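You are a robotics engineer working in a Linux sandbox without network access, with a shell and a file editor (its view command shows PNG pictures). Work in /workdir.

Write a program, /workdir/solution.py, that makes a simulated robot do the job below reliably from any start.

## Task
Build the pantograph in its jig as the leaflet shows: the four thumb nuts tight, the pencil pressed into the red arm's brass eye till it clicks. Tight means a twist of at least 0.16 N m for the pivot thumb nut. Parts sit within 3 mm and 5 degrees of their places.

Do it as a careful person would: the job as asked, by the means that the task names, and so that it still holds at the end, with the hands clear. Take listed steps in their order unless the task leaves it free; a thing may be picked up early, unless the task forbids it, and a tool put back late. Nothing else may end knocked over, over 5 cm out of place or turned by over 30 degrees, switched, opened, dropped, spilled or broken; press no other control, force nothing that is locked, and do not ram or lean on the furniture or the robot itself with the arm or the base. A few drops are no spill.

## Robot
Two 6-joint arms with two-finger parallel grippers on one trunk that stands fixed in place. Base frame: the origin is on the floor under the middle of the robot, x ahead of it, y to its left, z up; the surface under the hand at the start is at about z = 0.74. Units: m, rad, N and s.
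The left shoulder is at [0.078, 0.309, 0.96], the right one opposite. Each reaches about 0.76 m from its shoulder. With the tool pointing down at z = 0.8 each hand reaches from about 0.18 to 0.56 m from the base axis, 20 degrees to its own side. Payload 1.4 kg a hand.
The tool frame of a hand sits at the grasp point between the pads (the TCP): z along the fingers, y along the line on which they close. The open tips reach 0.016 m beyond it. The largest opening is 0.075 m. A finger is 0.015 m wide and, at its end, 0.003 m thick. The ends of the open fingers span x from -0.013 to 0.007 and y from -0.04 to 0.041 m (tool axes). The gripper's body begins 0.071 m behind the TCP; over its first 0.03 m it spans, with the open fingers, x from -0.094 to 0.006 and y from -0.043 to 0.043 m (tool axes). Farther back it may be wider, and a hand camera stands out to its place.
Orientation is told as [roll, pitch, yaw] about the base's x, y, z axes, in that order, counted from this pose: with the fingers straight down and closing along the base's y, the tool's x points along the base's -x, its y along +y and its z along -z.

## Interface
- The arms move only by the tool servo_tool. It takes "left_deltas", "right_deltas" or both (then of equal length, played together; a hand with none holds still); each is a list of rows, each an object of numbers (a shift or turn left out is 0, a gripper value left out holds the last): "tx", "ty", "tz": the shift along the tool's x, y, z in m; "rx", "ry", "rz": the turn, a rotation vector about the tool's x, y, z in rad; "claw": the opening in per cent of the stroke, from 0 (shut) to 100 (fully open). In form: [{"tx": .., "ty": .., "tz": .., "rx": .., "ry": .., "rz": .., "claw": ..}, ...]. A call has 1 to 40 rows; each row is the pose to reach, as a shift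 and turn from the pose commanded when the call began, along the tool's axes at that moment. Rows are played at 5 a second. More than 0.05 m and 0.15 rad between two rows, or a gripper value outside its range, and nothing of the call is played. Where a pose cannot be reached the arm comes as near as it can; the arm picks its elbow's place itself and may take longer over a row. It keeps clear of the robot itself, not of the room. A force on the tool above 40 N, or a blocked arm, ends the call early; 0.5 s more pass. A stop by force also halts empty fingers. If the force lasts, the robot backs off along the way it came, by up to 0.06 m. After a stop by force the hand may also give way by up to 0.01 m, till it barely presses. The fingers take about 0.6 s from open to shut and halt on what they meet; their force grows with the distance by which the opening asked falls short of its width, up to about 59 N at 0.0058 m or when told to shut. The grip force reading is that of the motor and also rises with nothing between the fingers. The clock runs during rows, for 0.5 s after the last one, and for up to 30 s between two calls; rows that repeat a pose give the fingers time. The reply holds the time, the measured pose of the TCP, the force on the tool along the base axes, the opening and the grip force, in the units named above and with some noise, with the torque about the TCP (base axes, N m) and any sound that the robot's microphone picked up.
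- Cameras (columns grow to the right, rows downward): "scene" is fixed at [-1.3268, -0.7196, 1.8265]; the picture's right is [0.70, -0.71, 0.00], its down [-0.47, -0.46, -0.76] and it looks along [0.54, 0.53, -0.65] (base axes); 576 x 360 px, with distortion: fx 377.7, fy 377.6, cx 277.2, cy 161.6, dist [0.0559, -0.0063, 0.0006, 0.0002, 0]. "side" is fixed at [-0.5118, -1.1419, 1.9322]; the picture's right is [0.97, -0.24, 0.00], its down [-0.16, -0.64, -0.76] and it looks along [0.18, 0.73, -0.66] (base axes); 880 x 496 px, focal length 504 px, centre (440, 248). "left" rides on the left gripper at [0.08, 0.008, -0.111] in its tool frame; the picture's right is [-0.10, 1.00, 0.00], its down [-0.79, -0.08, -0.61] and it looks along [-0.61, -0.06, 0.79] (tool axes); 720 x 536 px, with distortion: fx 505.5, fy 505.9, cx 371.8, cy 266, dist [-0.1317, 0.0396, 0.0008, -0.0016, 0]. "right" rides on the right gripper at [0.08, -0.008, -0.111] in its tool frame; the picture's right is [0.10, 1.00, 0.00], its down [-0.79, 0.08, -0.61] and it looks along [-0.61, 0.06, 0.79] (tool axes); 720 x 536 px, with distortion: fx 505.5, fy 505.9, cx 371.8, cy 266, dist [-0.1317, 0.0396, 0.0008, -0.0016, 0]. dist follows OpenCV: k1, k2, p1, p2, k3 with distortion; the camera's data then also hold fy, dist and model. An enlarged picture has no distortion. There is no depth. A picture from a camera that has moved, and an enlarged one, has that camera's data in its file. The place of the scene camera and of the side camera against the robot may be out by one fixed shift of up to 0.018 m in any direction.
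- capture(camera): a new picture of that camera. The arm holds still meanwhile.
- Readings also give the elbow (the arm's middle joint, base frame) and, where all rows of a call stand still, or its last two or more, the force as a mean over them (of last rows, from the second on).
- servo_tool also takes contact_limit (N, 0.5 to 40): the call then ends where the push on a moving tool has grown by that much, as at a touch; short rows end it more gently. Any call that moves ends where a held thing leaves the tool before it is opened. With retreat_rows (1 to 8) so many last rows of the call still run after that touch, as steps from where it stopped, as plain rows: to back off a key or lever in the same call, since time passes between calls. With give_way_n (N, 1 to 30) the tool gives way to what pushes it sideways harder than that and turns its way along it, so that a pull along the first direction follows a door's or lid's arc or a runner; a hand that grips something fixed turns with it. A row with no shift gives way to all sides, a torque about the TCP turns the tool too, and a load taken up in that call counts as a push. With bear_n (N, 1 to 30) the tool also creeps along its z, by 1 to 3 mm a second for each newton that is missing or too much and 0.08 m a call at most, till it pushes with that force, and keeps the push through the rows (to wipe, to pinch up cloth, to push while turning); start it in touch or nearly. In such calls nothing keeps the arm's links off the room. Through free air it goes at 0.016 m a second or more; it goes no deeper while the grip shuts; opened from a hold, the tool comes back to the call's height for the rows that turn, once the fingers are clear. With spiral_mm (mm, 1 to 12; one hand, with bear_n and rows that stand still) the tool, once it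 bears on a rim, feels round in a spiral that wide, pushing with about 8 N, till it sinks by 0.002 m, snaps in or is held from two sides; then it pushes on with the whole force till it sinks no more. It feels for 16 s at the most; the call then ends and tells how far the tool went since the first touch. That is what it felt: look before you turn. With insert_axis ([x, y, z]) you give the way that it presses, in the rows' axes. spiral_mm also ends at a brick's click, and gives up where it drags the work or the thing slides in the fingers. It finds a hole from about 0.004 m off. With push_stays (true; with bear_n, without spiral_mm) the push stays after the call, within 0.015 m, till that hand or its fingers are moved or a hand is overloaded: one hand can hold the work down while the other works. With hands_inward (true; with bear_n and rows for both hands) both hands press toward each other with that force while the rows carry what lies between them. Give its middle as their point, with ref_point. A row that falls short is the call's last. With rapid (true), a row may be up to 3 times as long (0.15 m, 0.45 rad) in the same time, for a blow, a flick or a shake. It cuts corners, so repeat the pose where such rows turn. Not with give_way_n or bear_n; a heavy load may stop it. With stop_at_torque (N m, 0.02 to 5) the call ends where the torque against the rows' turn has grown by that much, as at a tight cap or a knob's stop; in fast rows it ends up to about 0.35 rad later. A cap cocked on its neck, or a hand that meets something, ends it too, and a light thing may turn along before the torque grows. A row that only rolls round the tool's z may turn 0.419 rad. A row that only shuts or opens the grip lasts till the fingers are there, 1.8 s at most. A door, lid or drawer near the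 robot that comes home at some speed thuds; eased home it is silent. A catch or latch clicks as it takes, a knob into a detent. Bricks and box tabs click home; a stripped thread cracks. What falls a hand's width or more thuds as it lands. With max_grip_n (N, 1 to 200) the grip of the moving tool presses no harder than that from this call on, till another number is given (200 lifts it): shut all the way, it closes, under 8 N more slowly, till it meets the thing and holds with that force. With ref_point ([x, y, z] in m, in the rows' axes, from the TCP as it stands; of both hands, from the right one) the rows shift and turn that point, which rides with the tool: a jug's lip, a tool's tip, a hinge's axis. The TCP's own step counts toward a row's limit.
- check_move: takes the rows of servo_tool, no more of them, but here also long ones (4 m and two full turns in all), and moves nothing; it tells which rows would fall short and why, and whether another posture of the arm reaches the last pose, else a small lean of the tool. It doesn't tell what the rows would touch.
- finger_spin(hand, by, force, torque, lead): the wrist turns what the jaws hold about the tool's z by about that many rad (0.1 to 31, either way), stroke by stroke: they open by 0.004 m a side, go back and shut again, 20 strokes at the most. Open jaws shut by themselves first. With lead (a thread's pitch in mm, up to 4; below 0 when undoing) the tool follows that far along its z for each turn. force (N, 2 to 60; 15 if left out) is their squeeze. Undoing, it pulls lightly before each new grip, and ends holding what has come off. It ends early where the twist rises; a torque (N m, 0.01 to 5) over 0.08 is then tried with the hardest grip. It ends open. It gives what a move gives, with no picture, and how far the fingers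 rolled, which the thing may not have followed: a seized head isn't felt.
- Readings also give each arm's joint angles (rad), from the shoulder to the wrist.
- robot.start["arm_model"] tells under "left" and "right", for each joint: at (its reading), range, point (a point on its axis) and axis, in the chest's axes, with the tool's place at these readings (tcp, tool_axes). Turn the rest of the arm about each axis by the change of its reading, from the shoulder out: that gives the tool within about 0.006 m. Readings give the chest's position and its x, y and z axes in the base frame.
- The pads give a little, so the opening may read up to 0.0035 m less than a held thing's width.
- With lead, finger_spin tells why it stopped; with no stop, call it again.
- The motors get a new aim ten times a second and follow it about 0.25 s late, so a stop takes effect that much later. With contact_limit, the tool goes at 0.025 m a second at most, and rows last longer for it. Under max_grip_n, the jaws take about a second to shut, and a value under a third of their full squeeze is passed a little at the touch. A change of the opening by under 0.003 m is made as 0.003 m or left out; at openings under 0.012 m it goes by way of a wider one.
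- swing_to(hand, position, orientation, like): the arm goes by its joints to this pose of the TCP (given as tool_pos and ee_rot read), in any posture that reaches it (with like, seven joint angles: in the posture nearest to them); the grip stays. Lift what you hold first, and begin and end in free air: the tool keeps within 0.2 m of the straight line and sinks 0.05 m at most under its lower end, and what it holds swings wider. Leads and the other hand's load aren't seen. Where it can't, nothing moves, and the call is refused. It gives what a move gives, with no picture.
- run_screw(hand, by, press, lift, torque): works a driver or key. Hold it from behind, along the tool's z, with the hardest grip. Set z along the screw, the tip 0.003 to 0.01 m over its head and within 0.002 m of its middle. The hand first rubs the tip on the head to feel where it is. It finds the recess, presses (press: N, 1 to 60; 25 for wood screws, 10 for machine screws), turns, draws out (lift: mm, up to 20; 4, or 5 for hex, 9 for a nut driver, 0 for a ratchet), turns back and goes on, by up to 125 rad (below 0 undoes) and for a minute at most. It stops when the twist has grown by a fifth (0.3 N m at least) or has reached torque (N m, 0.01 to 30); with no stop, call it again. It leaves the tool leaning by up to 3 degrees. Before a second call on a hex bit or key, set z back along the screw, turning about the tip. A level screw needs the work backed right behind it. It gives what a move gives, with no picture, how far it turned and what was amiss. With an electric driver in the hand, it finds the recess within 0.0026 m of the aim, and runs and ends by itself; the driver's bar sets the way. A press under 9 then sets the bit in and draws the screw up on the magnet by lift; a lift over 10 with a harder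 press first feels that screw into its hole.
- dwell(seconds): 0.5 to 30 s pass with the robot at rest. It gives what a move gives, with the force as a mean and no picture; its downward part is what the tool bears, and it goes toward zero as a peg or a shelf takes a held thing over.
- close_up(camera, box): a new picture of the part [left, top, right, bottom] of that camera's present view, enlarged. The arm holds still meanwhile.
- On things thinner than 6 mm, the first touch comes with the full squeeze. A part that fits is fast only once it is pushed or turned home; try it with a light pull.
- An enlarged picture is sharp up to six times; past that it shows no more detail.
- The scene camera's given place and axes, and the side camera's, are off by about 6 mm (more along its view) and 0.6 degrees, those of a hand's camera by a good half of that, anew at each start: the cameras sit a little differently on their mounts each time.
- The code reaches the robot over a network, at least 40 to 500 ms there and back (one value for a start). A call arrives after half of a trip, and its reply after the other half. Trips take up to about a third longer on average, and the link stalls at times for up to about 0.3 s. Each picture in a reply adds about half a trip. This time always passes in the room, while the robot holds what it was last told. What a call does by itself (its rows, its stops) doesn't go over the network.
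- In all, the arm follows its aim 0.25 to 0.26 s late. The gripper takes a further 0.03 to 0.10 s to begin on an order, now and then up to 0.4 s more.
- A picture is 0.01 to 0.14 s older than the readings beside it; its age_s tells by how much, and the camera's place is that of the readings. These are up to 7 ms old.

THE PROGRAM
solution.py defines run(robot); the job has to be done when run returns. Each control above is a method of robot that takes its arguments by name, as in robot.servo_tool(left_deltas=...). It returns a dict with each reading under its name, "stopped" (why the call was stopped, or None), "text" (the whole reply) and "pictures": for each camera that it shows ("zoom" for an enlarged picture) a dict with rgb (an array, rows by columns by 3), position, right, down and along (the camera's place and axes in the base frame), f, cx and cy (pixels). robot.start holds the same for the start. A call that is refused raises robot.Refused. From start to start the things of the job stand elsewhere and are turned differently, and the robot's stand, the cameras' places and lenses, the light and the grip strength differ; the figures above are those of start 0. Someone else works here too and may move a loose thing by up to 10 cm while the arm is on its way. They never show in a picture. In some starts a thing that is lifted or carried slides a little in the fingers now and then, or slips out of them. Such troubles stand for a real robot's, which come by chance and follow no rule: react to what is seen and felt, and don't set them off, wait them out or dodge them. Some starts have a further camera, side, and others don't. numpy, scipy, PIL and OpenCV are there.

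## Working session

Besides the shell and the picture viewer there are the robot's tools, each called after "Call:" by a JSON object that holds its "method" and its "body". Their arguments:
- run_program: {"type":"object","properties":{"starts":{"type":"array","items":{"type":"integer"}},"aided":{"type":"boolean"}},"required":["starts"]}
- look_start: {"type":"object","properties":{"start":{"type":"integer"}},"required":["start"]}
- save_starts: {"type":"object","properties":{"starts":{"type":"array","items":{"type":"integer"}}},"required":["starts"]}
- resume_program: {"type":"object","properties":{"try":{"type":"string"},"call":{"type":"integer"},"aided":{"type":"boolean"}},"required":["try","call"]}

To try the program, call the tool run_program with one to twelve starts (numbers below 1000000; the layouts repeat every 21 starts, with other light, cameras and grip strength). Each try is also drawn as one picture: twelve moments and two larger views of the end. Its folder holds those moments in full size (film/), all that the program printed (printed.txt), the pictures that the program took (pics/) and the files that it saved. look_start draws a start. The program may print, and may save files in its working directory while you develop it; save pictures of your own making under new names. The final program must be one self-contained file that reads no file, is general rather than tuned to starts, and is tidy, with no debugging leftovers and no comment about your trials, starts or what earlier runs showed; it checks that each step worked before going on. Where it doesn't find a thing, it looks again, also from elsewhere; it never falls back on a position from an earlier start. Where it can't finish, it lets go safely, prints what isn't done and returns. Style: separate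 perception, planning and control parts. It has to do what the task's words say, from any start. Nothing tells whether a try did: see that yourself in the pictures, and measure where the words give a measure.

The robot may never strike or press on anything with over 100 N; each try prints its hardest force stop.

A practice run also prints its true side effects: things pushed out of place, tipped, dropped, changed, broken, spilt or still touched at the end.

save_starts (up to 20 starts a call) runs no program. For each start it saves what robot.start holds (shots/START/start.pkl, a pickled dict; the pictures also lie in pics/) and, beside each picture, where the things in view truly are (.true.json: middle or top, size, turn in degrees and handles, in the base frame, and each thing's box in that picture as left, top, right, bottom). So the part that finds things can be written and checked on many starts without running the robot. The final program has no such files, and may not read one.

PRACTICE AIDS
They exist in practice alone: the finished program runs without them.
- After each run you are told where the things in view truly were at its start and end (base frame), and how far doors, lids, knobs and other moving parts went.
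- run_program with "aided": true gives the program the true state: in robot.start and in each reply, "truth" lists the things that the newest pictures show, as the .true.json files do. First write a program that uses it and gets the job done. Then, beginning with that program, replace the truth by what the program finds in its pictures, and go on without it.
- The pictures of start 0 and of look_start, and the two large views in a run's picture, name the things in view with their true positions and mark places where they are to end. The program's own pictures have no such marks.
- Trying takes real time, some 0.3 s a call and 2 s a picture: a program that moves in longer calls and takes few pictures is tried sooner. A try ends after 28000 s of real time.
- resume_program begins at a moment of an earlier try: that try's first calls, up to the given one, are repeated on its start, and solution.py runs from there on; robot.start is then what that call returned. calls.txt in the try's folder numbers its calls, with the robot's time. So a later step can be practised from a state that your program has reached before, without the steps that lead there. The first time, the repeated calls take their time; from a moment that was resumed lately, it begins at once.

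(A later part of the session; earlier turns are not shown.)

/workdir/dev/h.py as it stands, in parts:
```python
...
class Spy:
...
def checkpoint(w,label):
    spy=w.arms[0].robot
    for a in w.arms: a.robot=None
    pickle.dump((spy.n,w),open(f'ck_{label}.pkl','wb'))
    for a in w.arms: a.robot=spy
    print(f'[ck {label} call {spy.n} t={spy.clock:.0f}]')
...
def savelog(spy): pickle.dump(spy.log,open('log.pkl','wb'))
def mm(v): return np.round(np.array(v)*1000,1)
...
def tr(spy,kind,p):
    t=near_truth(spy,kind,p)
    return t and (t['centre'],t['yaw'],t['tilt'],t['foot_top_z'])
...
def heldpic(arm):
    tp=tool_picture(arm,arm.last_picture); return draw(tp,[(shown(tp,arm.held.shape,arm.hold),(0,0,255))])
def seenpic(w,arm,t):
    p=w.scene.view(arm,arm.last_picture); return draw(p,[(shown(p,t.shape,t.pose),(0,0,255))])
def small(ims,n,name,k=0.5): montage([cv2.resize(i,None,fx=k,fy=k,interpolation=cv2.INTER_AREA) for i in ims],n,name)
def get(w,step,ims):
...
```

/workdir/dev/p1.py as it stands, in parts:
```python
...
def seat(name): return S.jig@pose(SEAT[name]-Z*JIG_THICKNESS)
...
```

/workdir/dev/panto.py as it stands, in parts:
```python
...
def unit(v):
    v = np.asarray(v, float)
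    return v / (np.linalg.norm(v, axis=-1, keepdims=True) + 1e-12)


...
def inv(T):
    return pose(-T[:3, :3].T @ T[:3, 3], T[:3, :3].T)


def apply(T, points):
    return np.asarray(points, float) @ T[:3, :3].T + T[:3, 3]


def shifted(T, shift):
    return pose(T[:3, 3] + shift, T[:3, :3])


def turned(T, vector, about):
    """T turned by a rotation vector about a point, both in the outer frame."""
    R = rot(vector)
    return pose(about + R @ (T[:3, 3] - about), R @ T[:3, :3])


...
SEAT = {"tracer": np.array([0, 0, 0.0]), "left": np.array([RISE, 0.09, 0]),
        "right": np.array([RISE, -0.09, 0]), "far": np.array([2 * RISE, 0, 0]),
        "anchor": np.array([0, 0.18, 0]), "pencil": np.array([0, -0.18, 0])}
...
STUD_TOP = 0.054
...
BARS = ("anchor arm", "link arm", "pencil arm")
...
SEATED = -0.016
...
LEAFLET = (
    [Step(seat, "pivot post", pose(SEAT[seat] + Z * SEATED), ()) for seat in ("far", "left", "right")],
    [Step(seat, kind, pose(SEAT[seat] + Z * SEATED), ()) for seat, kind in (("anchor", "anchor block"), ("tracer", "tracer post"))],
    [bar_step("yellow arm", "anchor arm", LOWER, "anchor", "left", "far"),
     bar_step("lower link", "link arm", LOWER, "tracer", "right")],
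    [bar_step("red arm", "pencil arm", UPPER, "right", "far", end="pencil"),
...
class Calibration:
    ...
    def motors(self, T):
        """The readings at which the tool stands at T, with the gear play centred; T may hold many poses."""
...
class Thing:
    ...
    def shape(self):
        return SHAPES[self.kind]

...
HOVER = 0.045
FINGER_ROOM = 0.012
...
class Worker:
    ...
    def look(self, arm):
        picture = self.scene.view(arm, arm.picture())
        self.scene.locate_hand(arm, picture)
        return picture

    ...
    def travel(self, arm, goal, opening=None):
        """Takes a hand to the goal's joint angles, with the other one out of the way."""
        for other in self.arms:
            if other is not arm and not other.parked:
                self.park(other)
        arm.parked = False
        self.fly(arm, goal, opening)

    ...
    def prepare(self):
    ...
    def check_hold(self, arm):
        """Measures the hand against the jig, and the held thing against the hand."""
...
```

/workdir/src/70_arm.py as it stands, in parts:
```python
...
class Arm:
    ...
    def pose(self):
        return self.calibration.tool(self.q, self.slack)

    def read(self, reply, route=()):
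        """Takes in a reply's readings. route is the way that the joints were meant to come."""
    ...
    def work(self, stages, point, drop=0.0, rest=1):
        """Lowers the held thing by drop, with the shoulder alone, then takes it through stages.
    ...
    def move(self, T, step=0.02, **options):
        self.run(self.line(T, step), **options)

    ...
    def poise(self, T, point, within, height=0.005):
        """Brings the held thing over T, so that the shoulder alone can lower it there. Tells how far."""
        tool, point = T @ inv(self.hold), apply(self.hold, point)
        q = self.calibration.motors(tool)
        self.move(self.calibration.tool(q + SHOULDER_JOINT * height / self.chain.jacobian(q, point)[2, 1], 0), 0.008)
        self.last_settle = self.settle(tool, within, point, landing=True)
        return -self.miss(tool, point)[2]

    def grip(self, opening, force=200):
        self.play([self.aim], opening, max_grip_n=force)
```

```bash
cd /workdir; cat src/64_planner.py src/70_arm.py
```

```text
# ----------------------------------------------------------------------------
# Planning: which hand takes a part, how, and by which way
# ----------------------------------------------------------------------------

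Move = namedtuple("Move", "cost arm grasp goal final")
HOVER = 0.045
FINGER_ROOM = 0.012


def posture_cost(arm, tools):
    """How awkward tool poses are for an arm; infinite where they are out of reach."""
    q = arm.calibration.motors(tools)
    room = joint_room(q)
    lean = np.arccos(np.clip(-tools[:, 2, 2], -1, 1))
    cost = 0.8 * lean ** 2 + 0.15 * q[:, 5] ** 2 + 2 * np.clip(1 - room / 0.12, 0, 1) + np.clip(1.2 - q[:, 2], 0, 1) ** 2 * 2
    return np.where(room > 0, cost, np.inf)


def holding_costs(arm, terrain, kind, poses):
    """The cost of each grasp on a part at each pose, at its best symmetry, and that symmetry."""
    grasps, symmetries = grasps_of(kind), symmetries_of(kind)
    tools = np.array(poses)[:, None, None] @ symmetries @ np.array([grasp.tool for grasp in grasps])[:, None]
    costs = np.full(tools.shape[:3], np.inf)
    fit = (abs(tools[..., 2, 1]) < 0.2) & (tools[..., 2, 2] < -0.3)
    raised = tools[fit].copy()
    raised[:, 2, 3] += HOVER
    costs[fit] = posture_cost(arm, tools[fit]) + 0.3 * posture_cost(arm, raised)
    widths = np.array([grasp.width for grasp in grasps])[:, None]
    for width in np.unique(widths):
        chosen = np.isfinite(costs) & (widths == width)
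        if chosen.any():
            costs[chosen] += terrain.crowding(tools[chosen], width + FINGER_ROOM)
    return costs.min(2), costs.argmin(2)


def relay_poses(scene, terrain, kind):
    """Places on the jig, or on the arms that lie in it, where a part can be put down to be taken anew."""
    shape, poses = SHAPES[kind], []
    if kind in BARS:
        turns, spots = [rz(np.pi + a) for a in np.radians([-40, -20, 0, 12, 24, 36])], (0.07, 0.107, 0.14)
        spots = itertools.product(spots, np.arange(-0.12, 0.121, 0.015))
    else:
        lying = kind in POSTS + ("pencil",)
        turns = [rz(a) @ ry(np.pi / 2) for a in np.arange(12) * np.pi / 6] if lying else [np.eye(3)]
        spots = itertools.product((0.025, 0.107, 0.19), (-0.15, -0.075, 0, 0.075, 0.15))
    for (x, y), R in itertools.product(spots, turns):
        T = scene.jig @ pose(np.array([x, y, 0]) - R @ shape.middle * (1, 1, 0), R)
        points = apply(T, shape.skin)
        points[:, 2] -= points[:, 2].min()
        rise = -terrain.over(points * (1, 1, 0))
        floor = rise[:, 3].max()
        bearing = points[rise[:, 0] > floor - 0.0015]
        if kind in BARS:
            along = (bearing - apply(T, shape.middle)) @ T[:3, 0]
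            steady = len(along) and min(along.max(), -along.min()) > 0.035 and floor < TABLE + SHOULDER + ARM_THICKNESS + 0.002
        else:
            sockets = np.linalg.norm(points[:, None, :2] - apply(scene.jig, list(SEAT.values()))[:, :2], axis=2)
            steady = len(bearing) == len(points) and sockets.min() > 0.025 and floor < scene.jig[2, 3] + 0.002
        if steady:
            poses.append(shifted(T, Z * (floor - apply(T, shape.corners)[:, 2].min())))
    return poses


def plan_move(scene, arms, thing, goal, goal_cost=None, shunned=()):
    """The first move of the cheapest way to bring a thing to its goal, with up to two relays, or None."""
    terrain = Terrain(scene, thing)
    grasps, symmetries = grasps_of(thing.kind), symmetries_of(thing.kind)
    base = np.array([2 + grasp.cost for grasp in grasps])
    for relays in (False, True):
        poses = [thing.pose, goal] + (relay_poses(scene, terrain, thing.kind) if relays else [])
        costs, turns = map(np.array, zip(*(holding_costs(arm, terrain, thing.kind, poses) for arm in arms)))
        if goal_cost:
            costs[:, 1] += [goal_cost(arm) for arm in arms]
        for arm, grasp in shunned:
            costs[arms.index(arm), 0] += [3 * (angle_between(g.tool[:3, 2], grasp.tool[:3, 2]) < 0.3) for g in grasps]
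        left = np.where(np.arange(len(poses)) == 1, 0, np.inf)
        for _ in range(2):
            onward = (costs + left[:, None]).min(1)
            left = np.minimum(left, (costs + onward[:, None] + base + 1).min((0, 2)))
            left[0] = np.inf
        total = costs[:, :1] + costs + left[:, None] + base
        a, p, g = np.unravel_index(total.argmin(), total.shape)
        if total[a, p, g] < (np.inf if relays else 8):
            first, second = symmetries[turns[a, 0, g]], symmetries[turns[a, p, g]]
            grasp = grasps[g]._replace(tool=first @ grasps[g].tool, point=apply(first, grasps[g].point))
            return Move(total[a, p, g], arms[a], grasp, poses[p] @ second @ inv(first), p == 1)
    return None


def transit(arm, terrain, goal, opening):
    """A route to the goal's joint angles on which the hand and its load pass over everything."""
    points = np.vstack(hand_points(opening) + ((apply(arm.hold, arm.held.shape.skin),) if arm.held else ()))
    speed = arm.chain.jacobian((arm.q + goal) / 2) @ (goal - arm.q)
    count = int(max(norm(speed[:3]) / 0.03, norm(speed[3:]) / 0.1, abs(goal - arm.q).max() / 0.12)) + 1
    route = np.linspace(arm.q, goal, count + 1)
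    tools = np.array([arm.calibration.tool(q, 0) for q in route])
    room = np.array([terrain.over(apply(T, points))[:, -1].min() for T in tools])
    if count > 1:
        lift = np.clip(0.025 - room, 0, 0.3)
        lift = np.max(lift[:, None] - 0.015 * abs(np.arange(count + 1) - np.arange(count + 1)[:, None]), 0)
        route = [q if rise <= 0 else np.clip(arm.calibration.motors(shifted(T, Z * rise)), *JOINT_RANGE.T)
                 for q, T, rise in zip(route, tools, lift)]
    return list(route) + [goal]


def view_pose(arm, terrain, point, distance, yaws=None):
    """Joint angles from which the hand's camera looks well down on a point, or None."""
    azimuth = heading(point - arm.chain.shoulder)
    sight = arm.calibration.mount[:3, 3] + distance * unit(arm.calibration.mount[:3, :3] @ (0, -0.2, 1))
    yaws = azimuth + np.linspace(-1.2, 1.2, 9) if yaws is None else yaws
    turns = [tool_turn(yaw, lean) for yaw in yaws for lean in np.linspace(-0.3, 1, 14)]
    tools = np.array([pose(point - R @ sight, R) for R in turns])
    costs = posture_cost(arm, tools) + 1.5 * (tools[:, 2, :3] @ unit(sight - arm.calibration.mount[:3, 3]) + 1)
    costs += terrain.crowding(tools, STROKE) if terrain else np.where(tools[:, 2, 3] > TABLE + 0.16, 0, np.inf)
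    return arm.calibration.motors(tools[costs.argmin()]) if np.isfinite(costs.min()) else None

# ----------------------------------------------------------------------------
# Control: one arm. Its joints are springs with friction, so each is aimed past its goal.
# ----------------------------------------------------------------------------

STIFFNESS = np.array([80, 75, 80, 10, 10, 10.0])
LAG = np.array([6.5, 8, 9, 12, 12.5, 12]) / 1000
LAG_BY_LOAD = np.array([0, 1.7, 1.2, 4, 4, 0]) / 1000
SAG_BY_LOAD = np.array([0, -0.3, -0.5, 2, 0, 0]) / 1000
SCATTER = np.array([1.8, 3.5, 5, 3, 2.2, 2.2]) / 1000
SHOULDER_JOINT = np.eye(6)[1]
HOME = np.array([-0.6, 0.0, 1.55, 1.35, np.pi / 2, 0])
SUBSETS = np.array(list(itertools.product((False, True), repeat=6)))


class Trouble(Exception):
    """A step did not go as planned."""


def fewest_joints(J, miss):
    """A step of the joints against a miss. Each joint that moves adds its scatter, so few are used."""
    options = []
    for subset in SUBSETS[1:]:
        step, used = np.zeros(6), J[:, subset]
        step[subset] = np.linalg.solve(used.T @ used + np.eye(subset.sum()) / 0.05 ** 2, used.T @ miss)
        options.append((norm(miss - J @ step) ** 2 + norm(used * SCATTER[subset]) ** 2 + 0.01 * subset.sum(), step))
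    return min(options, key=lambda option: option[0])[1]


class Arm:
    def __init__(self, robot, name):
        start = robot.start
        self.robot, self.name = robot, name
        first, second = start["arm_model"][name]["point"][:2]
        self.chain = Chain(-1 if name == "left" else 1, np.add(start["chest position"], [*first[:2], second[2]]))
        self.q, self.slack = np.delete(start[name + "_joint angles"], 2), np.zeros(6)
        self.read(start)
        self.aim = self.q.copy()
        mount = inv(self.chain.tool(self.q)) @ reported_pose(start["pictures"][name])
        self.calibration = Calibration(self.chain, mount)
        self.held = self.hold = self.grasp = self.last_picture = None
        self.home, self.parked = HOME, False

    @property
    def pose(self):
        return self.calibration.tool(self.q, self.slack)

    def read(self, reply, route=()):
        """Takes in a reply's readings. route is the way that the joints were meant to come."""
        q = np.delete(reply[self.name + "_joint angles"], 2)
        T = self.chain.tool(q)
        R = Rotation.from_euler("xyz", reply[self.name + "_ee_rot"]).as_matrix() @ DOWN
        miss = np.r_[reply[self.name + "_tool_pos"] - T[:3, 3], rotvec(R @ T[:3, :3].T)]
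        weight = np.r_[5, 5, 5, 1, 1, 1]
        J = self.chain.jacobian(q) * weight[:, None]
        self.arrive(q + np.linalg.solve(J.T @ J + np.eye(6), J.T @ (miss * weight)), route)
        self.opening, self.squeeze = reply[self.name + "_opening"], reply[self.name + "_finger_force"]
        self.force = np.array(reply.get(self.name + "_mean force", reply[self.name + "_contact_force"]))
        self.reply = reply

    def arrive(self, q, route=()):
        slack = np.clip(self.slack - (q - self.q) / PLAY, -1, 1)
        for point in route:
            slack = np.where(abs(q - point) > 0.012, np.sign(point - q), slack)
        self.q, self.slack = q, slack

    def picture(self, box=None):
        if box is None:
            data = self.robot.capture(camera=self.name)["pictures"][self.name]
        else:
            data = self.robot.close_up(camera=self.name, box=[int(side) for side in box])["pictures"]["zoom"]
        self.arrive(self.chain.joints(reported_pose(data) @ inv(self.calibration.mount)))
        self.last_picture = data
        return data

    def play(self, aims, opening=None, route=(), **options):
        """Plays joint aims as rows, with further rows where a step is too long."""
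        steps, last = [], self.aim
        for aim in np.clip(aims, HARD_RANGE[:, 0], HARD_RANGE[:, 1]):
            speeds = [self.chain.jacobian(q) @ (aim - last) for q in (last, (last + aim) / 2, aim)]
            count = int(max(max(norm(v[:3]) / 0.046, norm(v[3:]) / 0.14) for v in speeds)) + 1
            steps += list(np.linspace(last, aim, count + 1)[1:])
            last = aim
        while steps:
            batch, steps, origin = steps[:40], steps[40:], inv(self.chain.tool(self.aim))
            rows = [dict(zip(("tx", "ty", "tz", "rx", "ry", "rz"), map(float, to_twist(origin @ self.chain.tool(aim)))))
                    for aim in batch]
            if opening is not None:
                rows = [dict(row, claw=float(np.clip(100 * opening / STROKE, 0, 100))) for row in rows]
            reply = self.robot.servo_tool(**{self.name + "_deltas": rows}, **options)
            self.aim = batch[-1]
            self.read(reply, route)
            if reply["stopped"]:
                self.recover()
                raise Trouble(f"the {self.name} arm was stopped: {reply['stopped']}")

    def recover(self):
        """After a stop the commanded pose is unknown: rises, then sets it anew."""
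        up = self.chain.tool(self.q)[2, :3]
        rows = [dict(zip(("tx", "ty", "tz"), map(float, up * rise))) for rise in np.linspace(0.01, 0.07, 7)]
        self.read(self.robot.servo_tool(**{self.name + "_deltas": rows}))
        self.aim = np.clip(self.q, JOINT_RANGE[:, 0], JOINT_RANGE[:, 1])
        T = self.chain.tool(self.aim)
        orientation = Rotation.from_matrix(T[:3, :3] @ DOWN).as_euler("xyz")
        self.read(self.robot.swing_to(hand=self.name, position=T[:3, 3].tolist(), orientation=orientation.tolist()))

    def lead(self, q, direction):
        """How far past its goal each joint has to be aimed; direction runs from -1 to 1."""
        load = self.chain.weight(q)
        return SAG_BY_LOAD * load + direction * (LAG + LAG_BY_LOAD * abs(load))

    def run(self, route, opening=None, rest=1, forces=None, point=(0, 0, 0), **options):
        """Takes the joints along a route. forces, one for each step, are to act at a point of the tool."""
        trail, aims = self.q, []
        for k, q in enumerate(route):
            trail = q - np.clip(q - trail, -0.004, 0.004)
            direction = (q - trail) / 0.004
            aims.append(q + self.lead(q, direction) + self.calibration.x[Calibration.SLACK] * direction)
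            if forces is not None:
                aims[-1] = aims[-1] + self.chain.jacobian(q, point)[:3].T @ forces[k] / STIFFNESS
        self.play(aims + aims[-1:] * rest, opening, route[:-1], **options)

    def work(self, stages, point, drop=0.0, rest=1):
        """Lowers the held thing by drop, with the shoulder alone, then takes it through stages.

        A stage is the thing's pose (None to stay), the force at its point by then, and a number of rows.
        """
        point = apply(self.hold, point)
        turn = -drop / self.chain.jacobian(self.q, point)[2, 1]
        route = [self.q + SHOULDER_JOINT * turn * k for k in ((0.3, 0.65, 1, 1) if drop else (0,))]
        forces = [0 * Z] * len(route)
        start = self.calibration.tool(route[-1], self.slack) @ self.hold
        for T, force, count in stages:
            shares = np.linspace(0, 1, count + 1)[1:]
            route += [route[-1] if T is None else self.calibration.motors(between(start, T, k) @ inv(self.hold))
                      for k in shares]
            forces += [forces[-1] + (force - forces[-1]) * k for k in shares]
            start = start if T is None else T
        self.run(route, rest=rest, forces=forces, point=point)

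    def line(self, T, step=0.02):
        """The joints' route for a straight move of the tool."""
        start, miss = self.pose, self.miss(T)
        count = int(max(norm(miss[:3]), 0.3 * norm(miss[3:])) / step) + 1
        return [self.calibration.motors(between(start, T, k)) for k in np.linspace(0, 1, count + 1)[1:]]

    def move(self, T, step=0.02, **options):
        self.run(self.line(T, step), **options)

    def miss(self, T, point=(0, 0, 0)):
        """The shift of a point of the tool and the turn that are left to reach T, in the base's axes."""
        now = self.pose
        return np.r_[apply(T, point) - apply(now, point), rotvec(T[:3, :3] @ now[:3, :3].T)]

    def settle(self, T, within, point=(0, 0, 0), landing=False, tries=8):
        """Nudges the joints till the tool is within the given shifts and turns of T.

        When landing, it is enough that the shoulder alone can bring it there.
        """
        for attempt in range(tries + 1):
            miss, J = self.miss(T, point), self.chain.jacobian(self.q, point)
            if landing:
                arc = J[:, 1] / J[2, 1]
                miss, J = miss - arc * miss[2], J - np.outer(arc, J[2])
            miss, J = miss / within, J / within[:, None]
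            if norm(miss) < 1 + 0.1 * attempt or attempt == tries:
                return norm(miss)
            step = fewest_joints(J, miss)
            direction = np.sign(step) * (abs(step) > 0.0005)
            step += self.calibration.x[Calibration.SLACK] * (self.slack + direction) * abs(direction)
            aim = self.q + step + self.lead(self.q, direction)
            further = self.aim + 0.7 * step
            self.play([np.where((further - aim) * direction > 0, further, aim)])

    def poise(self, T, point, within, height=0.005):
        """Brings the held thing over T, so that the shoulder alone can lower it there. Tells how far."""
        tool, point = T @ inv(self.hold), apply(self.hold, point)
        q = self.calibration.motors(tool)
        self.move(self.calibration.tool(q + SHOULDER_JOINT * height / self.chain.jacobian(q, point)[2, 1], 0), 0.008)
        self.last_settle = self.settle(tool, within, point, landing=True)
        return -self.miss(tool, point)[2]

    def grip(self, opening, force=200):
        self.play([self.aim], opening, max_grip_n=force)
```

```bash
cd /workdir; cat src/80_worker.py src/85_skills.py dev/h.py dev/build.py dev/p1.py dev/lay.py
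```

```text
# ----------------------------------------------------------------------------
# Control: looking around, going about, and taking things
# ----------------------------------------------------------------------------

STOCK = {"pivot post": 3, "tracer post": 1, "anchor block": 1, "anchor arm": 1, "link arm": 2, "pencil arm": 1,
         "thumb nut": 4, "pencil in stand": 1, "post holder": 1}
LOOKOUTS = {"right": ((0.02, -0.34), (0.27, -0.36), (0.29, -0.1), (-0.03, -0.1)),
            "left": ((0.29, 0.03), (0.1, 0.34), (-0.03, 0.05))}
SMALL_KINDS = tuple(kind for kind in STOCK if kind not in BARS)
GRASP_WITHIN = np.array([0.0015, 0.0015, 0.0015, 0.03, 0.03, 0.03])


def zoom_box(picture, points, least=130):
    """A part of a whole picture that shows the points."""
    at = picture.project(points)
    at = at[picture.shows(at, -40)] if picture.shows(at, -40).any() else at
    size = np.array([picture.width, picture.height])
    half = np.array([1, 0.75]) * np.clip(((at.max(0) - at.min(0)) * (0.5, 0.67)).max() + 30, least / 2, size[1] * 0.66)
    centre = np.clip((at.max(0) + at.min(0)) / 2, half, size - half)
    return np.r_[centre - half, centre + half]


class Worker:
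    def __init__(self, robot):
        self.arms = [Arm(robot, "right"), Arm(robot, "left")]
        self.scene = Scene()

    def look(self, arm):
        picture = self.scene.view(arm, arm.picture())
        self.scene.locate_hand(arm, picture)
        return picture

    def look_closely(self, arm, picture, points):
        return self.scene.view(arm, arm.picture(zoom_box(picture, points)))

    def travel(self, arm, goal, opening=None):
        """Takes a hand to the goal's joint angles, with the other one out of the way."""
        for other in self.arms:
            if other is not arm and not other.parked:
                self.park(other)
        arm.parked = False
        self.fly(arm, goal, opening)

    def fly(self, arm, goal, opening=None):
        route = [goal] if self.scene.jig is None or arm.calibration.last_fix is None else transit(
            arm, Terrain(self.scene, arm.held), goal, max(arm.opening, opening or 0))
        arm.run(route, opening)

    def park(self, arm):
        self.fly(arm, arm.home)
        arm.parked = True

    def go_and_look(self, arm, point, distance=0.33, yaws=None, opening=STROKE):
        terrain = Terrain(self.scene, arm.held) if arm.calibration.last_fix else None
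        for farther in (0, 0.06, 0.12, 0.2):
            goal = view_pose(arm, terrain, point, distance + farther, yaws)
            if goal is not None:
                self.travel(arm, goal, None if arm.held else opening)
                return self.look(arm)
        return None

    def calibrate(self, arm):
        """Finds the jig with an arm's camera, and the fingers in front of it."""
        side = -arm.chain.side
        spots = [(0.48, y * side, TABLE) for y in (0.08, 0.25, -0.06)] + [(0.36, 0.1 * side, TABLE), (0.6, 0.1 * side, TABLE)]
        if self.scene.jig is not None:
            spots.insert(0, apply(self.scene.jig, (RISE, 0.05 * side, 0)))
        for spot in spots:
            self.go_and_look(arm, np.array(spot), 0.38)
            if arm.calibration.last_fix:
                break
        else:
            raise Trouble(f"the {arm.name} camera does not find the jig")
        for turn in (0.5, -0.4, 0):
            pictures = []
            for opening, swing in ((STROKE, turn), (0, -turn)):
                spot = apply(self.scene.jig, (0.05, 0.09 * side, 0))
                self.go_and_look(arm, spot, 0.27, [heading(spot - arm.chain.shoulder) + swing], opening)
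                pictures.append((arm.last_picture, arm.opening))
            if locate_fingers(arm, pictures):
                return
        raise Trouble(f"the {arm.name} camera does not find the fingers")

    def survey(self, arms, kinds, enough):
        """Looks over the table, from other sides and with the fingers otherwise, till enough is found."""
        for round_, (turn, opening) in enumerate(((0, STROKE), (0.5, 0), (-0.5, STROKE))):
            for arm, (x, y) in ((arm, spot) for arm in arms for spot in LOOKOUTS[arm.name]):
                if round_ and enough():
                    return
                point = apply(self.scene.jig, (x, y, -JIG_THICKNESS))
                yaws = heading(point - arm.chain.shoulder) + turn + np.linspace(-0.3, 0.3, 3)
                picture = self.go_and_look(arm, point, yaws=yaws, opening=opening)
                if picture is not None:
                    self.scene.search(arm, picture, kinds)

    def prepare(self):
        for arm in self.arms:
            raised = shifted(arm.pose, Z * (1.04 - arm.pose[2, 3]))
            arm.run([np.clip(arm.calibration.motors(raised), *JOINT_RANGE.T), arm.home])
            arm.parked = True
        for arm in self.arms[::-1]:
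            self.calibrate(arm)
        self.survey(self.arms, STOCK, lambda: all(len(self.scene.loose(kind)) >= count for kind, count in STOCK.items()))

    def inspect(self, arm, thing, tool=None):
        """Searches a thing's neighbourhood from close by, from the side on which it is to be taken."""
        yaws = None if tool is None else heading(tool[:3, 1]) - np.pi / 2 + np.linspace(-0.3, 0.3, 5)
        distance = 0.3 if thing.kind in BARS else 0.21
        picture = self.go_and_look(arm, thing.middle, distance, yaws) or self.go_and_look(arm, thing.middle, distance)
        if picture is not None:
            self.scene.search(arm, picture, BARS if thing.kind in BARS else SMALL_KINDS)

    def examine(self, arm, thing):
        """Measures a loose thing between the open fingers."""
        picture = self.look(arm)
        if thing.kind in BARS:
            fit = self.scene.measure(arm, picture, thing, thing.pose, 0.002, 0.01, 0.005)
        else:
            reach = int(0.006 * picture.scale(thing.middle))
            match = match_outline(picture, self.scene.materials(arm, picture), thing.shape, thing.pose, reach)
            close = self.look_closely(arm, picture, apply(match.pose, thing.shape.corners))
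            fit = self.scene.measure(arm, close, thing, match.pose, 0.002, 0.04)
        self.last_fit = fit
        if fit.support < 0.5:
            raise Trouble(f"the {thing.kind} is not where it was")
        thing.pose = fit.pose

    def pick(self, thing, move):
        arm, grasp = move.arm, move.grasp
        opening, pad = grasp.width + FINGER_ROOM, apply(inv(grasp.tool), grasp.point)
        self.travel(arm, arm.calibration.motors(shifted(thing.pose @ grasp.tool, Z * HOVER)), opening)
        arm.move(shifted(thing.pose @ grasp.tool, Z * 0.022), 0.012)
        self.examine(arm, thing)
        target = thing.pose @ grasp.tool
        arm.settle(shifted(target, Z * 0.02), GRASP_WITHIN * (1.5, 1.5, 4, 1.5, 1.5, 1.5), pad)
        arm.move(target, 0.006)
        arm.settle(target, GRASP_WITHIN, pad)
        hold = inv(arm.pose) @ thing.pose
        arm.grip(0)
        if abs(arm.opening + 0.001 - grasp.width) > 0.003:
            raise Trouble(f"the fingers closed to {arm.opening:.4f} m on the {thing.kind}")
        slip = to_twist(pose(-pad) @ hold @ grasp.tool @ pose(pad)) * (1, 0, 1, 0, 1, 0)
        arm.held, arm.grasp, arm.hold = thing, grasp, pose(pad) @ from_twist(slip) @ pose(-pad) @ inv(grasp.tool)
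        arm.move(shifted(target, Z * HOVER), 0.012)

    def check_hold(self, arm):
        """Measures the hand against the jig, and the held thing against the hand."""
        picture = self.look(arm)
        data = arm.last_picture
        if arm.held.kind not in BARS:
            data = arm.picture(zoom_box(picture, apply(arm.held.pose, arm.held.shape.corners)))
        fit = self.last_fit = locate_held(arm, [data])
        if fit.support > 0.5:
            arm.hold = fit.pose
        return fit
class Fitter(Worker):
    def carry(self, arm, goal, height):
        self.travel(arm, arm.calibration.motors(shifted(goal, Z * height) @ inv(arm.hold)))
        return self.check_hold(arm)

    def let_go(self, arm):
        thing, arm.held = arm.held, None
        thing.pose = arm.pose @ arm.hold
        arm.grip(arm.grasp.width + FINGER_ROOM)
        arm.move(shifted(arm.pose, Z * HOVER), 0.012)

    def lay_down(self, arm, goal):
        arm.work([(shifted(goal, Z * 0.008), 0 * Z, 4), (shifted(goal, -Z * 0.002), 0 * Z, 4)], arm.held.shape.middle)

    def plug(self, arm, seat, signs):
        """Dips one corner of a square peg into its socket, pushes it into the socket's corner, and rights it."""
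        block = arm.held.shape.pieces[0]
        low = block.centre + block.half * (*signs, -1)
        toward = unit(seat[:3, :3] @ (*signs, 0))
        depth = self.scene.jig[2, 3] - apply(seat, low)[2]
        tilted = turned(seat, np.cross(Z, toward) * 0.12, apply(seat, low))
        over = shifted(tilted, Z * depth - toward * 0.0035)
        arm.move(shifted(over, Z * 0.016) @ inv(arm.hold))
        dipped = shifted(over, -Z * 0.007)
        arm.work([(shifted(over, Z * 0.004), 0 * Z, 3), (dipped, 0 * Z, 4), (dipped, -Z * 2, 2), (dipped, toward * 4 - Z * 3, 4),
                  (shifted(seat, Z * 0.002), toward * 2 - Z * 3, 7), (seat, -Z * 5, 3)], low)
        return (arm.pose @ arm.hold)[2, 3] - seat[2, 3]
import sys; sys.path.insert(0,'/workdir/dev')
sys.dont_write_bytecode=True
import panto
from panto import *
import traceback
exec(open('/workdir/dev/dbg.py').read())
class Spy:
    def __init__(s,robot,n=0):
        s.r=robot; s.n=n; s.start=robot.start; s.Refused=robot.Refused; s.log=[]; s.clock=0; s.truth=robot.start.get('truth')
    def __getattr__(s,name):
        if name.startswith('__'): raise AttributeError(name)
        f=getattr(s.r,name)
        def call(**kw):
            r=f(**kw); s.n+=1
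            s.clock=r.get('clock',s.clock); s.truth=r.get('truth',s.truth)
            s.log.append((s.n,name,kw,{k:v for k,v in r.items() if k!='pictures'}))
            return r
        return call
def checkpoint(w,label):
    spy=w.arms[0].robot
    for a in w.arms: a.robot=None
    pickle.dump((spy.n,w),open(f'ck_{label}.pkl','wb'))
    for a in w.arms: a.robot=spy
    print(f'[ck {label} call {spy.n} t={spy.clock:.0f}]')
def restore(robot,path):
    n,w=pickle.load(open(path,'rb'))
    spy=Spy(robot,n)
    for a in w.arms: a.robot=spy
    return spy,w
def savelog(spy): pickle.dump(spy.log,open('log.pkl','wb'))
def mm(v): return np.round(np.array(v)*1000,1)
def describe(T):
    return f'{mm(T[:3,3])} yaw {np.degrees(heading(T[:3,0])):.0f} tilt {np.degrees(np.arccos(np.clip(T[2,2],-1,1))):.1f}'
def tooldesc(T):
    return f'{mm(T[:3,3])} lean {np.degrees(np.arccos(np.clip(-T[2,2],-1,1))):.0f} yaw {np.degrees(heading(T[:3,1]))-90:.0f}'
def seat_pose(S,name): return S.jig@pose(SEAT[name]-Z*JIG_THICKNESS)
def near_truth(spy,kind,p):
    ts=[t for t in (spy.truth or []) if kind in t['name']]
    return min(ts,key=lambda t:norm(np.array(t['centre'])-p)) if ts else None
def tr(spy,kind,p):
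    t=near_truth(spy,kind,p)
    return t and (t['centre'],t['yaw'],t['tilt'],t['foot_top_z'])
def extra(r):
    return ' | '.join(l for l in r['text'].split('\n') if not any(l.startswith(k) for k in('left_','right_','chest','clock','right joints','left joints')))
def choose(w,kind,goal):
    ms=[(plan_move(w.scene,w.arms,t,goal),t) for t in w.scene.loose(kind)]
    ms=[x for x in ms if x[0]]
    return min(ms,key=lambda x:x[0].cost)
def say(step,t,m):
    print(step.name,m.arm.name,'final' if m.final else 'RELAY',round(m.cost,1),m.grasp.width,tooldesc(t.pose@m.grasp.tool),'->',tooldesc(m.goal@m.grasp.tool))
def heldpic(arm):
    tp=tool_picture(arm,arm.last_picture); return draw(tp,[(shown(tp,arm.held.shape,arm.hold),(0,0,255))])
def seenpic(w,arm,t):
    p=w.scene.view(arm,arm.last_picture); return draw(p,[(shown(p,t.shape,t.pose),(0,0,255))])
def small(ims,n,name,k=0.5): montage([cv2.resize(i,None,fx=k,fy=k,interpolation=cv2.INTER_AREA) for i in ims],n,name)
def get(w,step,ims):
    goal=w.scene.jig@step.place
    while True:
        m,t=choose(w,step.kind,goal); w.inspect(m.arm,t,t.pose@m.grasp.tool)
        m,t=choose(w,step.kind,goal); say(step,t,m); arm=m.arm
        ex=w.examine
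        def spyex(arm,t):
            try: ex(arm,t)
            finally: ims.append(seenpic(w,arm,t)); print(' seen',round(w.last_fit.support,2),describe(t.pose))
        w.examine=spyex
        try: w.pick(t,m)
        finally: del w.examine
        fit=w.carry(arm,m.goal,0.04); ims.append(heldpic(arm))
        print(' held',arm.opening,round(fit.support,2),fit.count,mm(to_twist(arm.hold@m.grasp.tool)))
        if m.final: return m,t
        w.lay_down(arm,m.goal); w.let_go(arm)
import glob
parts=[open(f).read().strip('\n') for f in sorted(glob.glob('/workdir/src/*.py'))]
open('/workdir/dev/panto.py','w').write('\n\n\n'.join(parts)+'\n')
exec(open('/workdir/dev/h.py').read())
n,w=pickle.load(open(sys.argv[1],'rb'))
S=w.scene
print(describe(S.jig))
for t in S.things: print(t.kind,round(t.score,2),describe(t.pose), mm(apply(inv(S.jig),apply(t.pose,t.shape.middle))))
def seat(name): return S.jig@pose(SEAT[name]-Z*JIG_THICKNESS)
for kind,s in(('pivot post','right'),('tracer post','tracer'),('anchor block','anchor')):
    for t in S.loose(kind)[:3]:
        t0=time.time(); m=plan_move(S,w.arms,t,seat(s))
        print(kind,mm(t.middle), m and (round(m.cost,1),m.arm.name,m.final,m.grasp.width,tooldesc(t.pose@m.grasp.tool),'->',tooldesc(m.goal@m.grasp.tool)),round(time.time()-t0,1))
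import json,pickle,numpy as np
for s in range(21):
    T={}
    import glob
    seen=[]
    for f in glob.glob(f'shots/{s}/pics/*.true.json'):
        for x in json.load(open(f))['things']:
            if not any(x['centre']==y['centre'] and x['name']==y['name'] for y in seen): seen.append(x)
    g=lambda n:' '.join(f"({x['centre'][0]*100:.0f},{x['centre'][1]*100:.0f}"+(f" L{x['yaw']:.0f}" if x['tilt']>3 else '')+')' for x in seen if x['name']==n)
    a=[x for x in seen if x['name']=='anchor arm'][0]
    print(s,'P',g('pivot post'),'T',g('tracer post'),'A',g('anchor block'),'N',g('pivot thumb nut'),'pen',g('pantograph pencil'),'Y',g('anchor arm'),a['yaw'])
```

View /workdir/start0/pics/000_side.png

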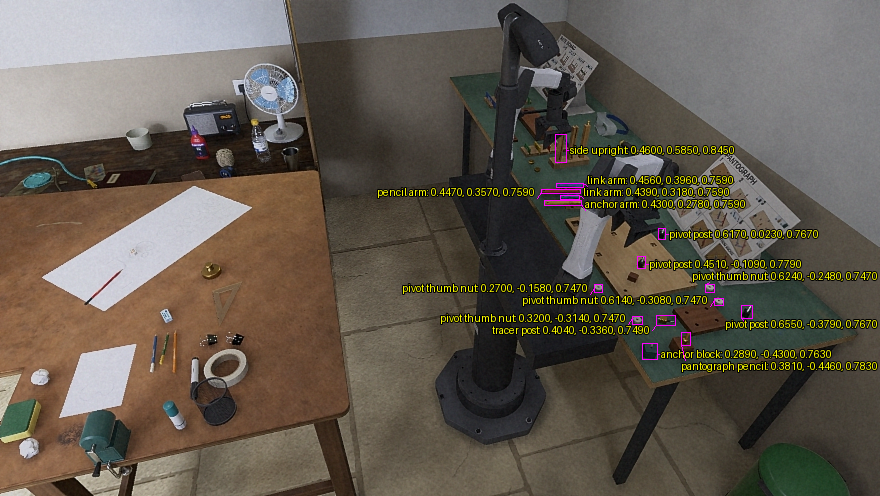

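```bash
cd /workdir; cat > src/85_skills.py <<'EOF'
class Fitter(Worker):
    def carry(self, arm, goal, height):
        self.travel(arm, arm.calibration.motors(shifted(goal, Z * height) @ inv(arm.hold)))
        return self.check_hold(arm)

    def let_go(self, arm):
        thing, arm.held = arm.held, None
        thing.pose = arm.pose @ arm.hold
        arm.grip(arm.grasp.width + FINGER_ROOM)
        arm.move(shifted(arm.pose, Z * HOVER), 0.012)

    def lay_down(self, arm, goal):
        arm.work([(shifted(goal, Z * 0.008), 0 * Z, 4), (shifted(goal, -Z * 0.002), 0 * Z, 4)], arm.held.shape.middle)

    def plug(self, arm, seat, signs):
        """Dips one corner of a square peg into its socket, pushes it into the socket's corner, and rights it."""
        block = arm.held.shape.pieces[0]
        low = block.centre + block.half * (*signs, -1)
        toward = unit(seat[:3, :3] @ (*signs, 0))
        depth = self.scene.jig[2, 3] - apply(seat, low)[2]
        tilted = turned(seat, np.cross(Z, toward) * 0.08, apply(seat, low))
        over = shifted(tilted, Z * (depth - 0.0015) - toward * 0.001)
        arm.move(shifted(over, Z * 0.016) @ inv(arm.hold))
        self.look(arm)
        drop = arm.poise(over, low, np.array([0.5, 0.5, 1, 30, 30, 10]) / 1000)
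        arm.work([(None, -Z * 1.5, 2), (None, toward * 4 - Z * 1.5, 2), (None, toward * 4 - Z * 2, 2),
                  (shifted(seat, Z * (depth - 0.006)), toward * 2 - Z * 3, 7), (seat, -Z * 5, 3)], low, drop + 0.001)
        return (arm.pose @ arm.hold)[2, 3] - seat[2, 3]

    def thread(self, arm, goal, studs):
        """Lowers an arm's holes over their studs."""
        tips = apply(self.scene.jig, [SEAT[stud] + Z * (SEATED + STUD_TOP) for stud in studs[-2:]])
        over = shifted(goal, Z * (tips[0, 2] - goal[2, 3]))
        holes = apply(inv(over), tips)
        arm.move(shifted(over, Z * 0.01) @ inv(arm.hold))
        self.check_hold(arm)
        drop = arm.poise(over, holes.mean(0), np.array([0.5, 0.5, 1, 15, 15, 6]) / 1000)
        self.note('poised', holes, tips)
        arm.work([(None, -Z * 1.5, 2)], holes.mean(0), drop + 0.004)
        self.note('landed', holes, tips)
        arm.work([(shifted(goal, Z * 0.008), -Z * 1.5, 5), (goal, -Z * 3, 4)], holes.mean(0))
        self.note('down', holes, tips)
        return (apply(arm.pose @ arm.hold, holes)[:, 2] - goal[2, 3]).max()
EOF
python dev/build.py
cat > solution.py <<'EOF'
exec(open('/workdir/dev/h.py').read())
def run(robot):
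    spy=Spy(robot); w=Fitter(spy); S=w.scene; ims=[]
    try:
        w.prepare(); checkpoint(w,'prep')
        for group in LEAFLET[:4]:
            for step in group:
                m,t=get(w,step,ims); arm=m.arm
                if step.kind in BARS:
                    checkpoint(w,'held_'+step.name.replace(' ','_'))
                    def note(tag,holes,tips): print('  ',tag,mm(apply(arm.pose@arm.hold,holes)-tips).tolist(),round(arm.last_settle,1))
                    w.note=note
                    h=w.thread(arm,m.goal,step.studs); del w.note; print('  height',mm(h))
                    w.look(arm); ims.append(heldpic(arm))
                else:
                    for signs in ((1,1),(-1,1),(1,-1),(-1,-1)):
                        h=w.plug(arm,m.goal,signs); print('  height',mm(h))
                        if h<0.001: break
                        arm.move(shifted(arm.pose,Z*0.022),0.006)
                w.let_go(arm); t.pose=m.goal; t.seat=step.name
                w.look(arm); ims.append(seenpic(w,arm,t))
                print('  truth',tr(spy,step.kind,t.middle),'want',mm(apply(t.pose,t.shape.middle)))
                checkpoint(w,step.name.replace(' ','_'))
    except Exception:
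        traceback.print_exc(file=sys.stdout)
    small(ims,6,'m.png',0.45); savelog(spy)
EOF
```

```text
(no output)
```

Call:
{"method": "run_program", "body": {"starts": [1], "aided": true}}

```text
start 1: the program ran to its end; ended at 421 s after 273 calls; force stops 0; side effects: none; picture: runs/021_start1/film.png
truly, at the start (base frame, m): pivot post middle [0.662, -0.073, 0.767], turned -110.0 degrees; tracer post middle [0.331, -0.348, 0.749], turned 130.0 degrees; pivot post middle [0.404, -0.282, 0.767], turned -15.0 degrees; pivot post middle [0.644, -0.43, 0.767], turned -164.0 degrees; anchor block middle [0.619, -0.208, 0.763], turned -94.0 degrees; anchor arm middle [0.414, 0.329, 0.759], turned 166.0 degrees; link arm middle [0.424, 0.368, 0.759], turned 166.0 degrees; pencil arm middle [0.433, 0.407, 0.759], turned 166.0 degrees; link arm middle [0.442, 0.446, 0.759], turned 166.0 degrees; pivot thumb nut middle [0.371, -0.326, 0.747], turned 71.0 degrees; pivot thumb nut middle [0.301, -0.415, 0.747], turned -74.0 degrees; pivot thumb nut middle [0.51, -0.214, 0.747], turned 128.0 degrees; pivot thumb nut middle [0.734, -0.313, 0.747], turned -58.0 degrees; pantograph pencil middle [0.457, -0.427, 0.783], turned -82.0 degrees; arm rest middle [0.428, 0.388, 0.748], turned -104.0 degrees; post holder middle [0.515, -0.305, 0.749], turned -90.0 degrees
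truly, at the end (base frame, m): pivot post middle [0.45, -0.06, 0.771], turned -90.0 degrees; tracer post middle [0.343, 0.03, 0.771], turned 0.0 degrees; pivot post middle [0.557, 0.03, 0.771], turned 0.0 degrees; pivot post middle [0.45, 0.12, 0.771], turned -89.0 degrees; anchor block middle [0.343, 0.21, 0.767], turned 0.0 degrees; anchor arm middle [0.45, 0.12, 0.777], turned 140.0 degrees; link arm middle [0.396, -0.015, 0.777], turned 140.0 degrees; pencil arm middle [0.449, 0.031, 0.763], turned 160.0 degrees; link arm middle [0.442, 0.446, 0.759], turned 166.0 degrees; pivot thumb nut middle [0.371, -0.326, 0.747], turned 71.0 degrees; pivot thumb nut middle [0.301, -0.415, 0.747], turned -74.0 degrees; pivot thumb nut middle [0.51, -0.214, 0.747], turned 128.0 degrees; pivot thumb nut middle [0.734, -0.313, 0.747], turned -58.0 degrees; pantograph pencil middle [0.457, -0.427, 0.783], turned -82.0 degrees; side upright middle [0.46, 0.635, 0.845], turned -90.0 degrees; arm rest middle [0.428, 0.388, 0.748], turned -104.0 degrees
([0.45, -0.06, 0.771], -90.0, 0, [0.744, 0.798]) want [450.3 -50.6 771. ]
[ck right call 119 t=200]
anchor right final 3.0 0.032 [ 614.  -198.   775.4] lean 36 yaw -4 -> [343.7 215.  779.7] lean 35 yaw 90
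 seen 0.7 [ 617.9 -200.8  738.8] yaw 85 tilt 1.3
 held 0.0312 0.45 120 [-0.6  0.   0.3 -0.  -0.6  0. ]
  height -3.0
  truth ([0.342, 0.21, 0.767], 0.0, 0, [0.744, 0.79]) want [343.8 219.7 767. ]
[ck anchor call 147 t=235]
tracer right RELAY 7.5 0.018 [ 321.4 -337.   758.8] lean 2 yaw -4 -> [363.2 -43.8 778.8] lean 0 yaw 60
 seen 0.67 [ 306.1 -336.   747. ] yaw 46 tilt 88.9
 held 0.0175 0.51 78 [-0.4  0.4 -1.5  8.3 -9.3  2.6]
tracer left final 4.7 0.006 [378.6 -21.5 778.2] lean 35 yaw 59 -> [332.8  39.7 788.3] lean 58 yaw -0
 seen 0.61 [355.3 -59.8 768.6] yaw -80 tilt 91.6
 held 0.0046 0.64 90 [  0.7  -0.2   0.1 -22.7  50.9 -15.9]
  height 5.7
  height 5.8
  height -0.7
  truth ([0.343, 0.03, 0.771], 0.0, 0, [0.744, 0.798]) want [343.3  39.7 771. ]
[ck tracer call 207 t=326]
yellow arm left final 3.1 0.018 [346.3 354.8 767.2] lean 10 yaw -14 -> [394.8 176.6 784.9] lean 10 yaw -40
 seen 0.87 [416.4 339.5 758.2] yaw 166 tilt 0.3
 held 0.0171 0.83 48 [ 0.1 -0.1  0.6  0.6  2.7  3.5]
[ck held_yellow_arm call 220 t=344]
   poised [[2.8, -1.3, 6.1], [2.6, -1.4, 8.5]] 1.4
   landed [[-4.8, 2.2, -8.6], [-4.9, 2.2, -12.1]] 1.4
   down [[-5.3, 2.0, -13.3], [-5.6, 1.8, -16.8]] 1.4
  height 10.7
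  truth ([0.45, 0.12, 0.777], 140.0, 0, [0.774, 0.78]) want [450.8 129.4 777. ]
[ck yellow_arm call 236 t=359]
lower link left final 2.3 0.018 [422.3 378.3 766.8] lean 10 yaw -14 -> [394.3  -3.4 784.9] lean 10 yaw -40
 seen 0.97 [427.2 378.2 757.1] yaw 166 tilt 0.4
 held 0.0171 0.81 81 [-1.7 -0.2 -1.   0.8  4.7  3.8]
[ck held_lower_link call 247 t=375]
   poised [[1.0, -1.1, 3.8], [1.1, -0.9, 5.0]] 0.5
   landed [[-0.1, 0.5, -1.0], [0.0, 0.6, -1.6]] 0.5
   down [[-0.9, 0.3, -24.8], [-1.2, -0.0, -25.1]] 0.5
  height -0.8
  truth ([0.396, -0.015, 0.777], 140.0, 0, [0.774, 0.78]) want [396.8  -5.4 777. ]
[ck lower_link call 257 t=386]
red arm left RELAY 11.2 0.018 [407.3 423.1 772.1] lean 0 yaw -14 -> [423.   49.4 776. ] lean 0 yaw -20
 seen 0.96 [435.3 418.1 757.8] yaw 166 tilt 0.3
 held 0.0167 0.86 44 [-0.3 -0.2 -0.4 -0.2  3.6 -2.6]
Traceback (most recent call last):
  File "solution.py", line 8, in run
    m,t=get(w,step,ims); arm=m.arm
        ~~~^^^^^^^^^^^^
  File "<string>", line 60, in get
  File "<string>", line 48, in choose
ValueError: min() iterable argument is empty
```

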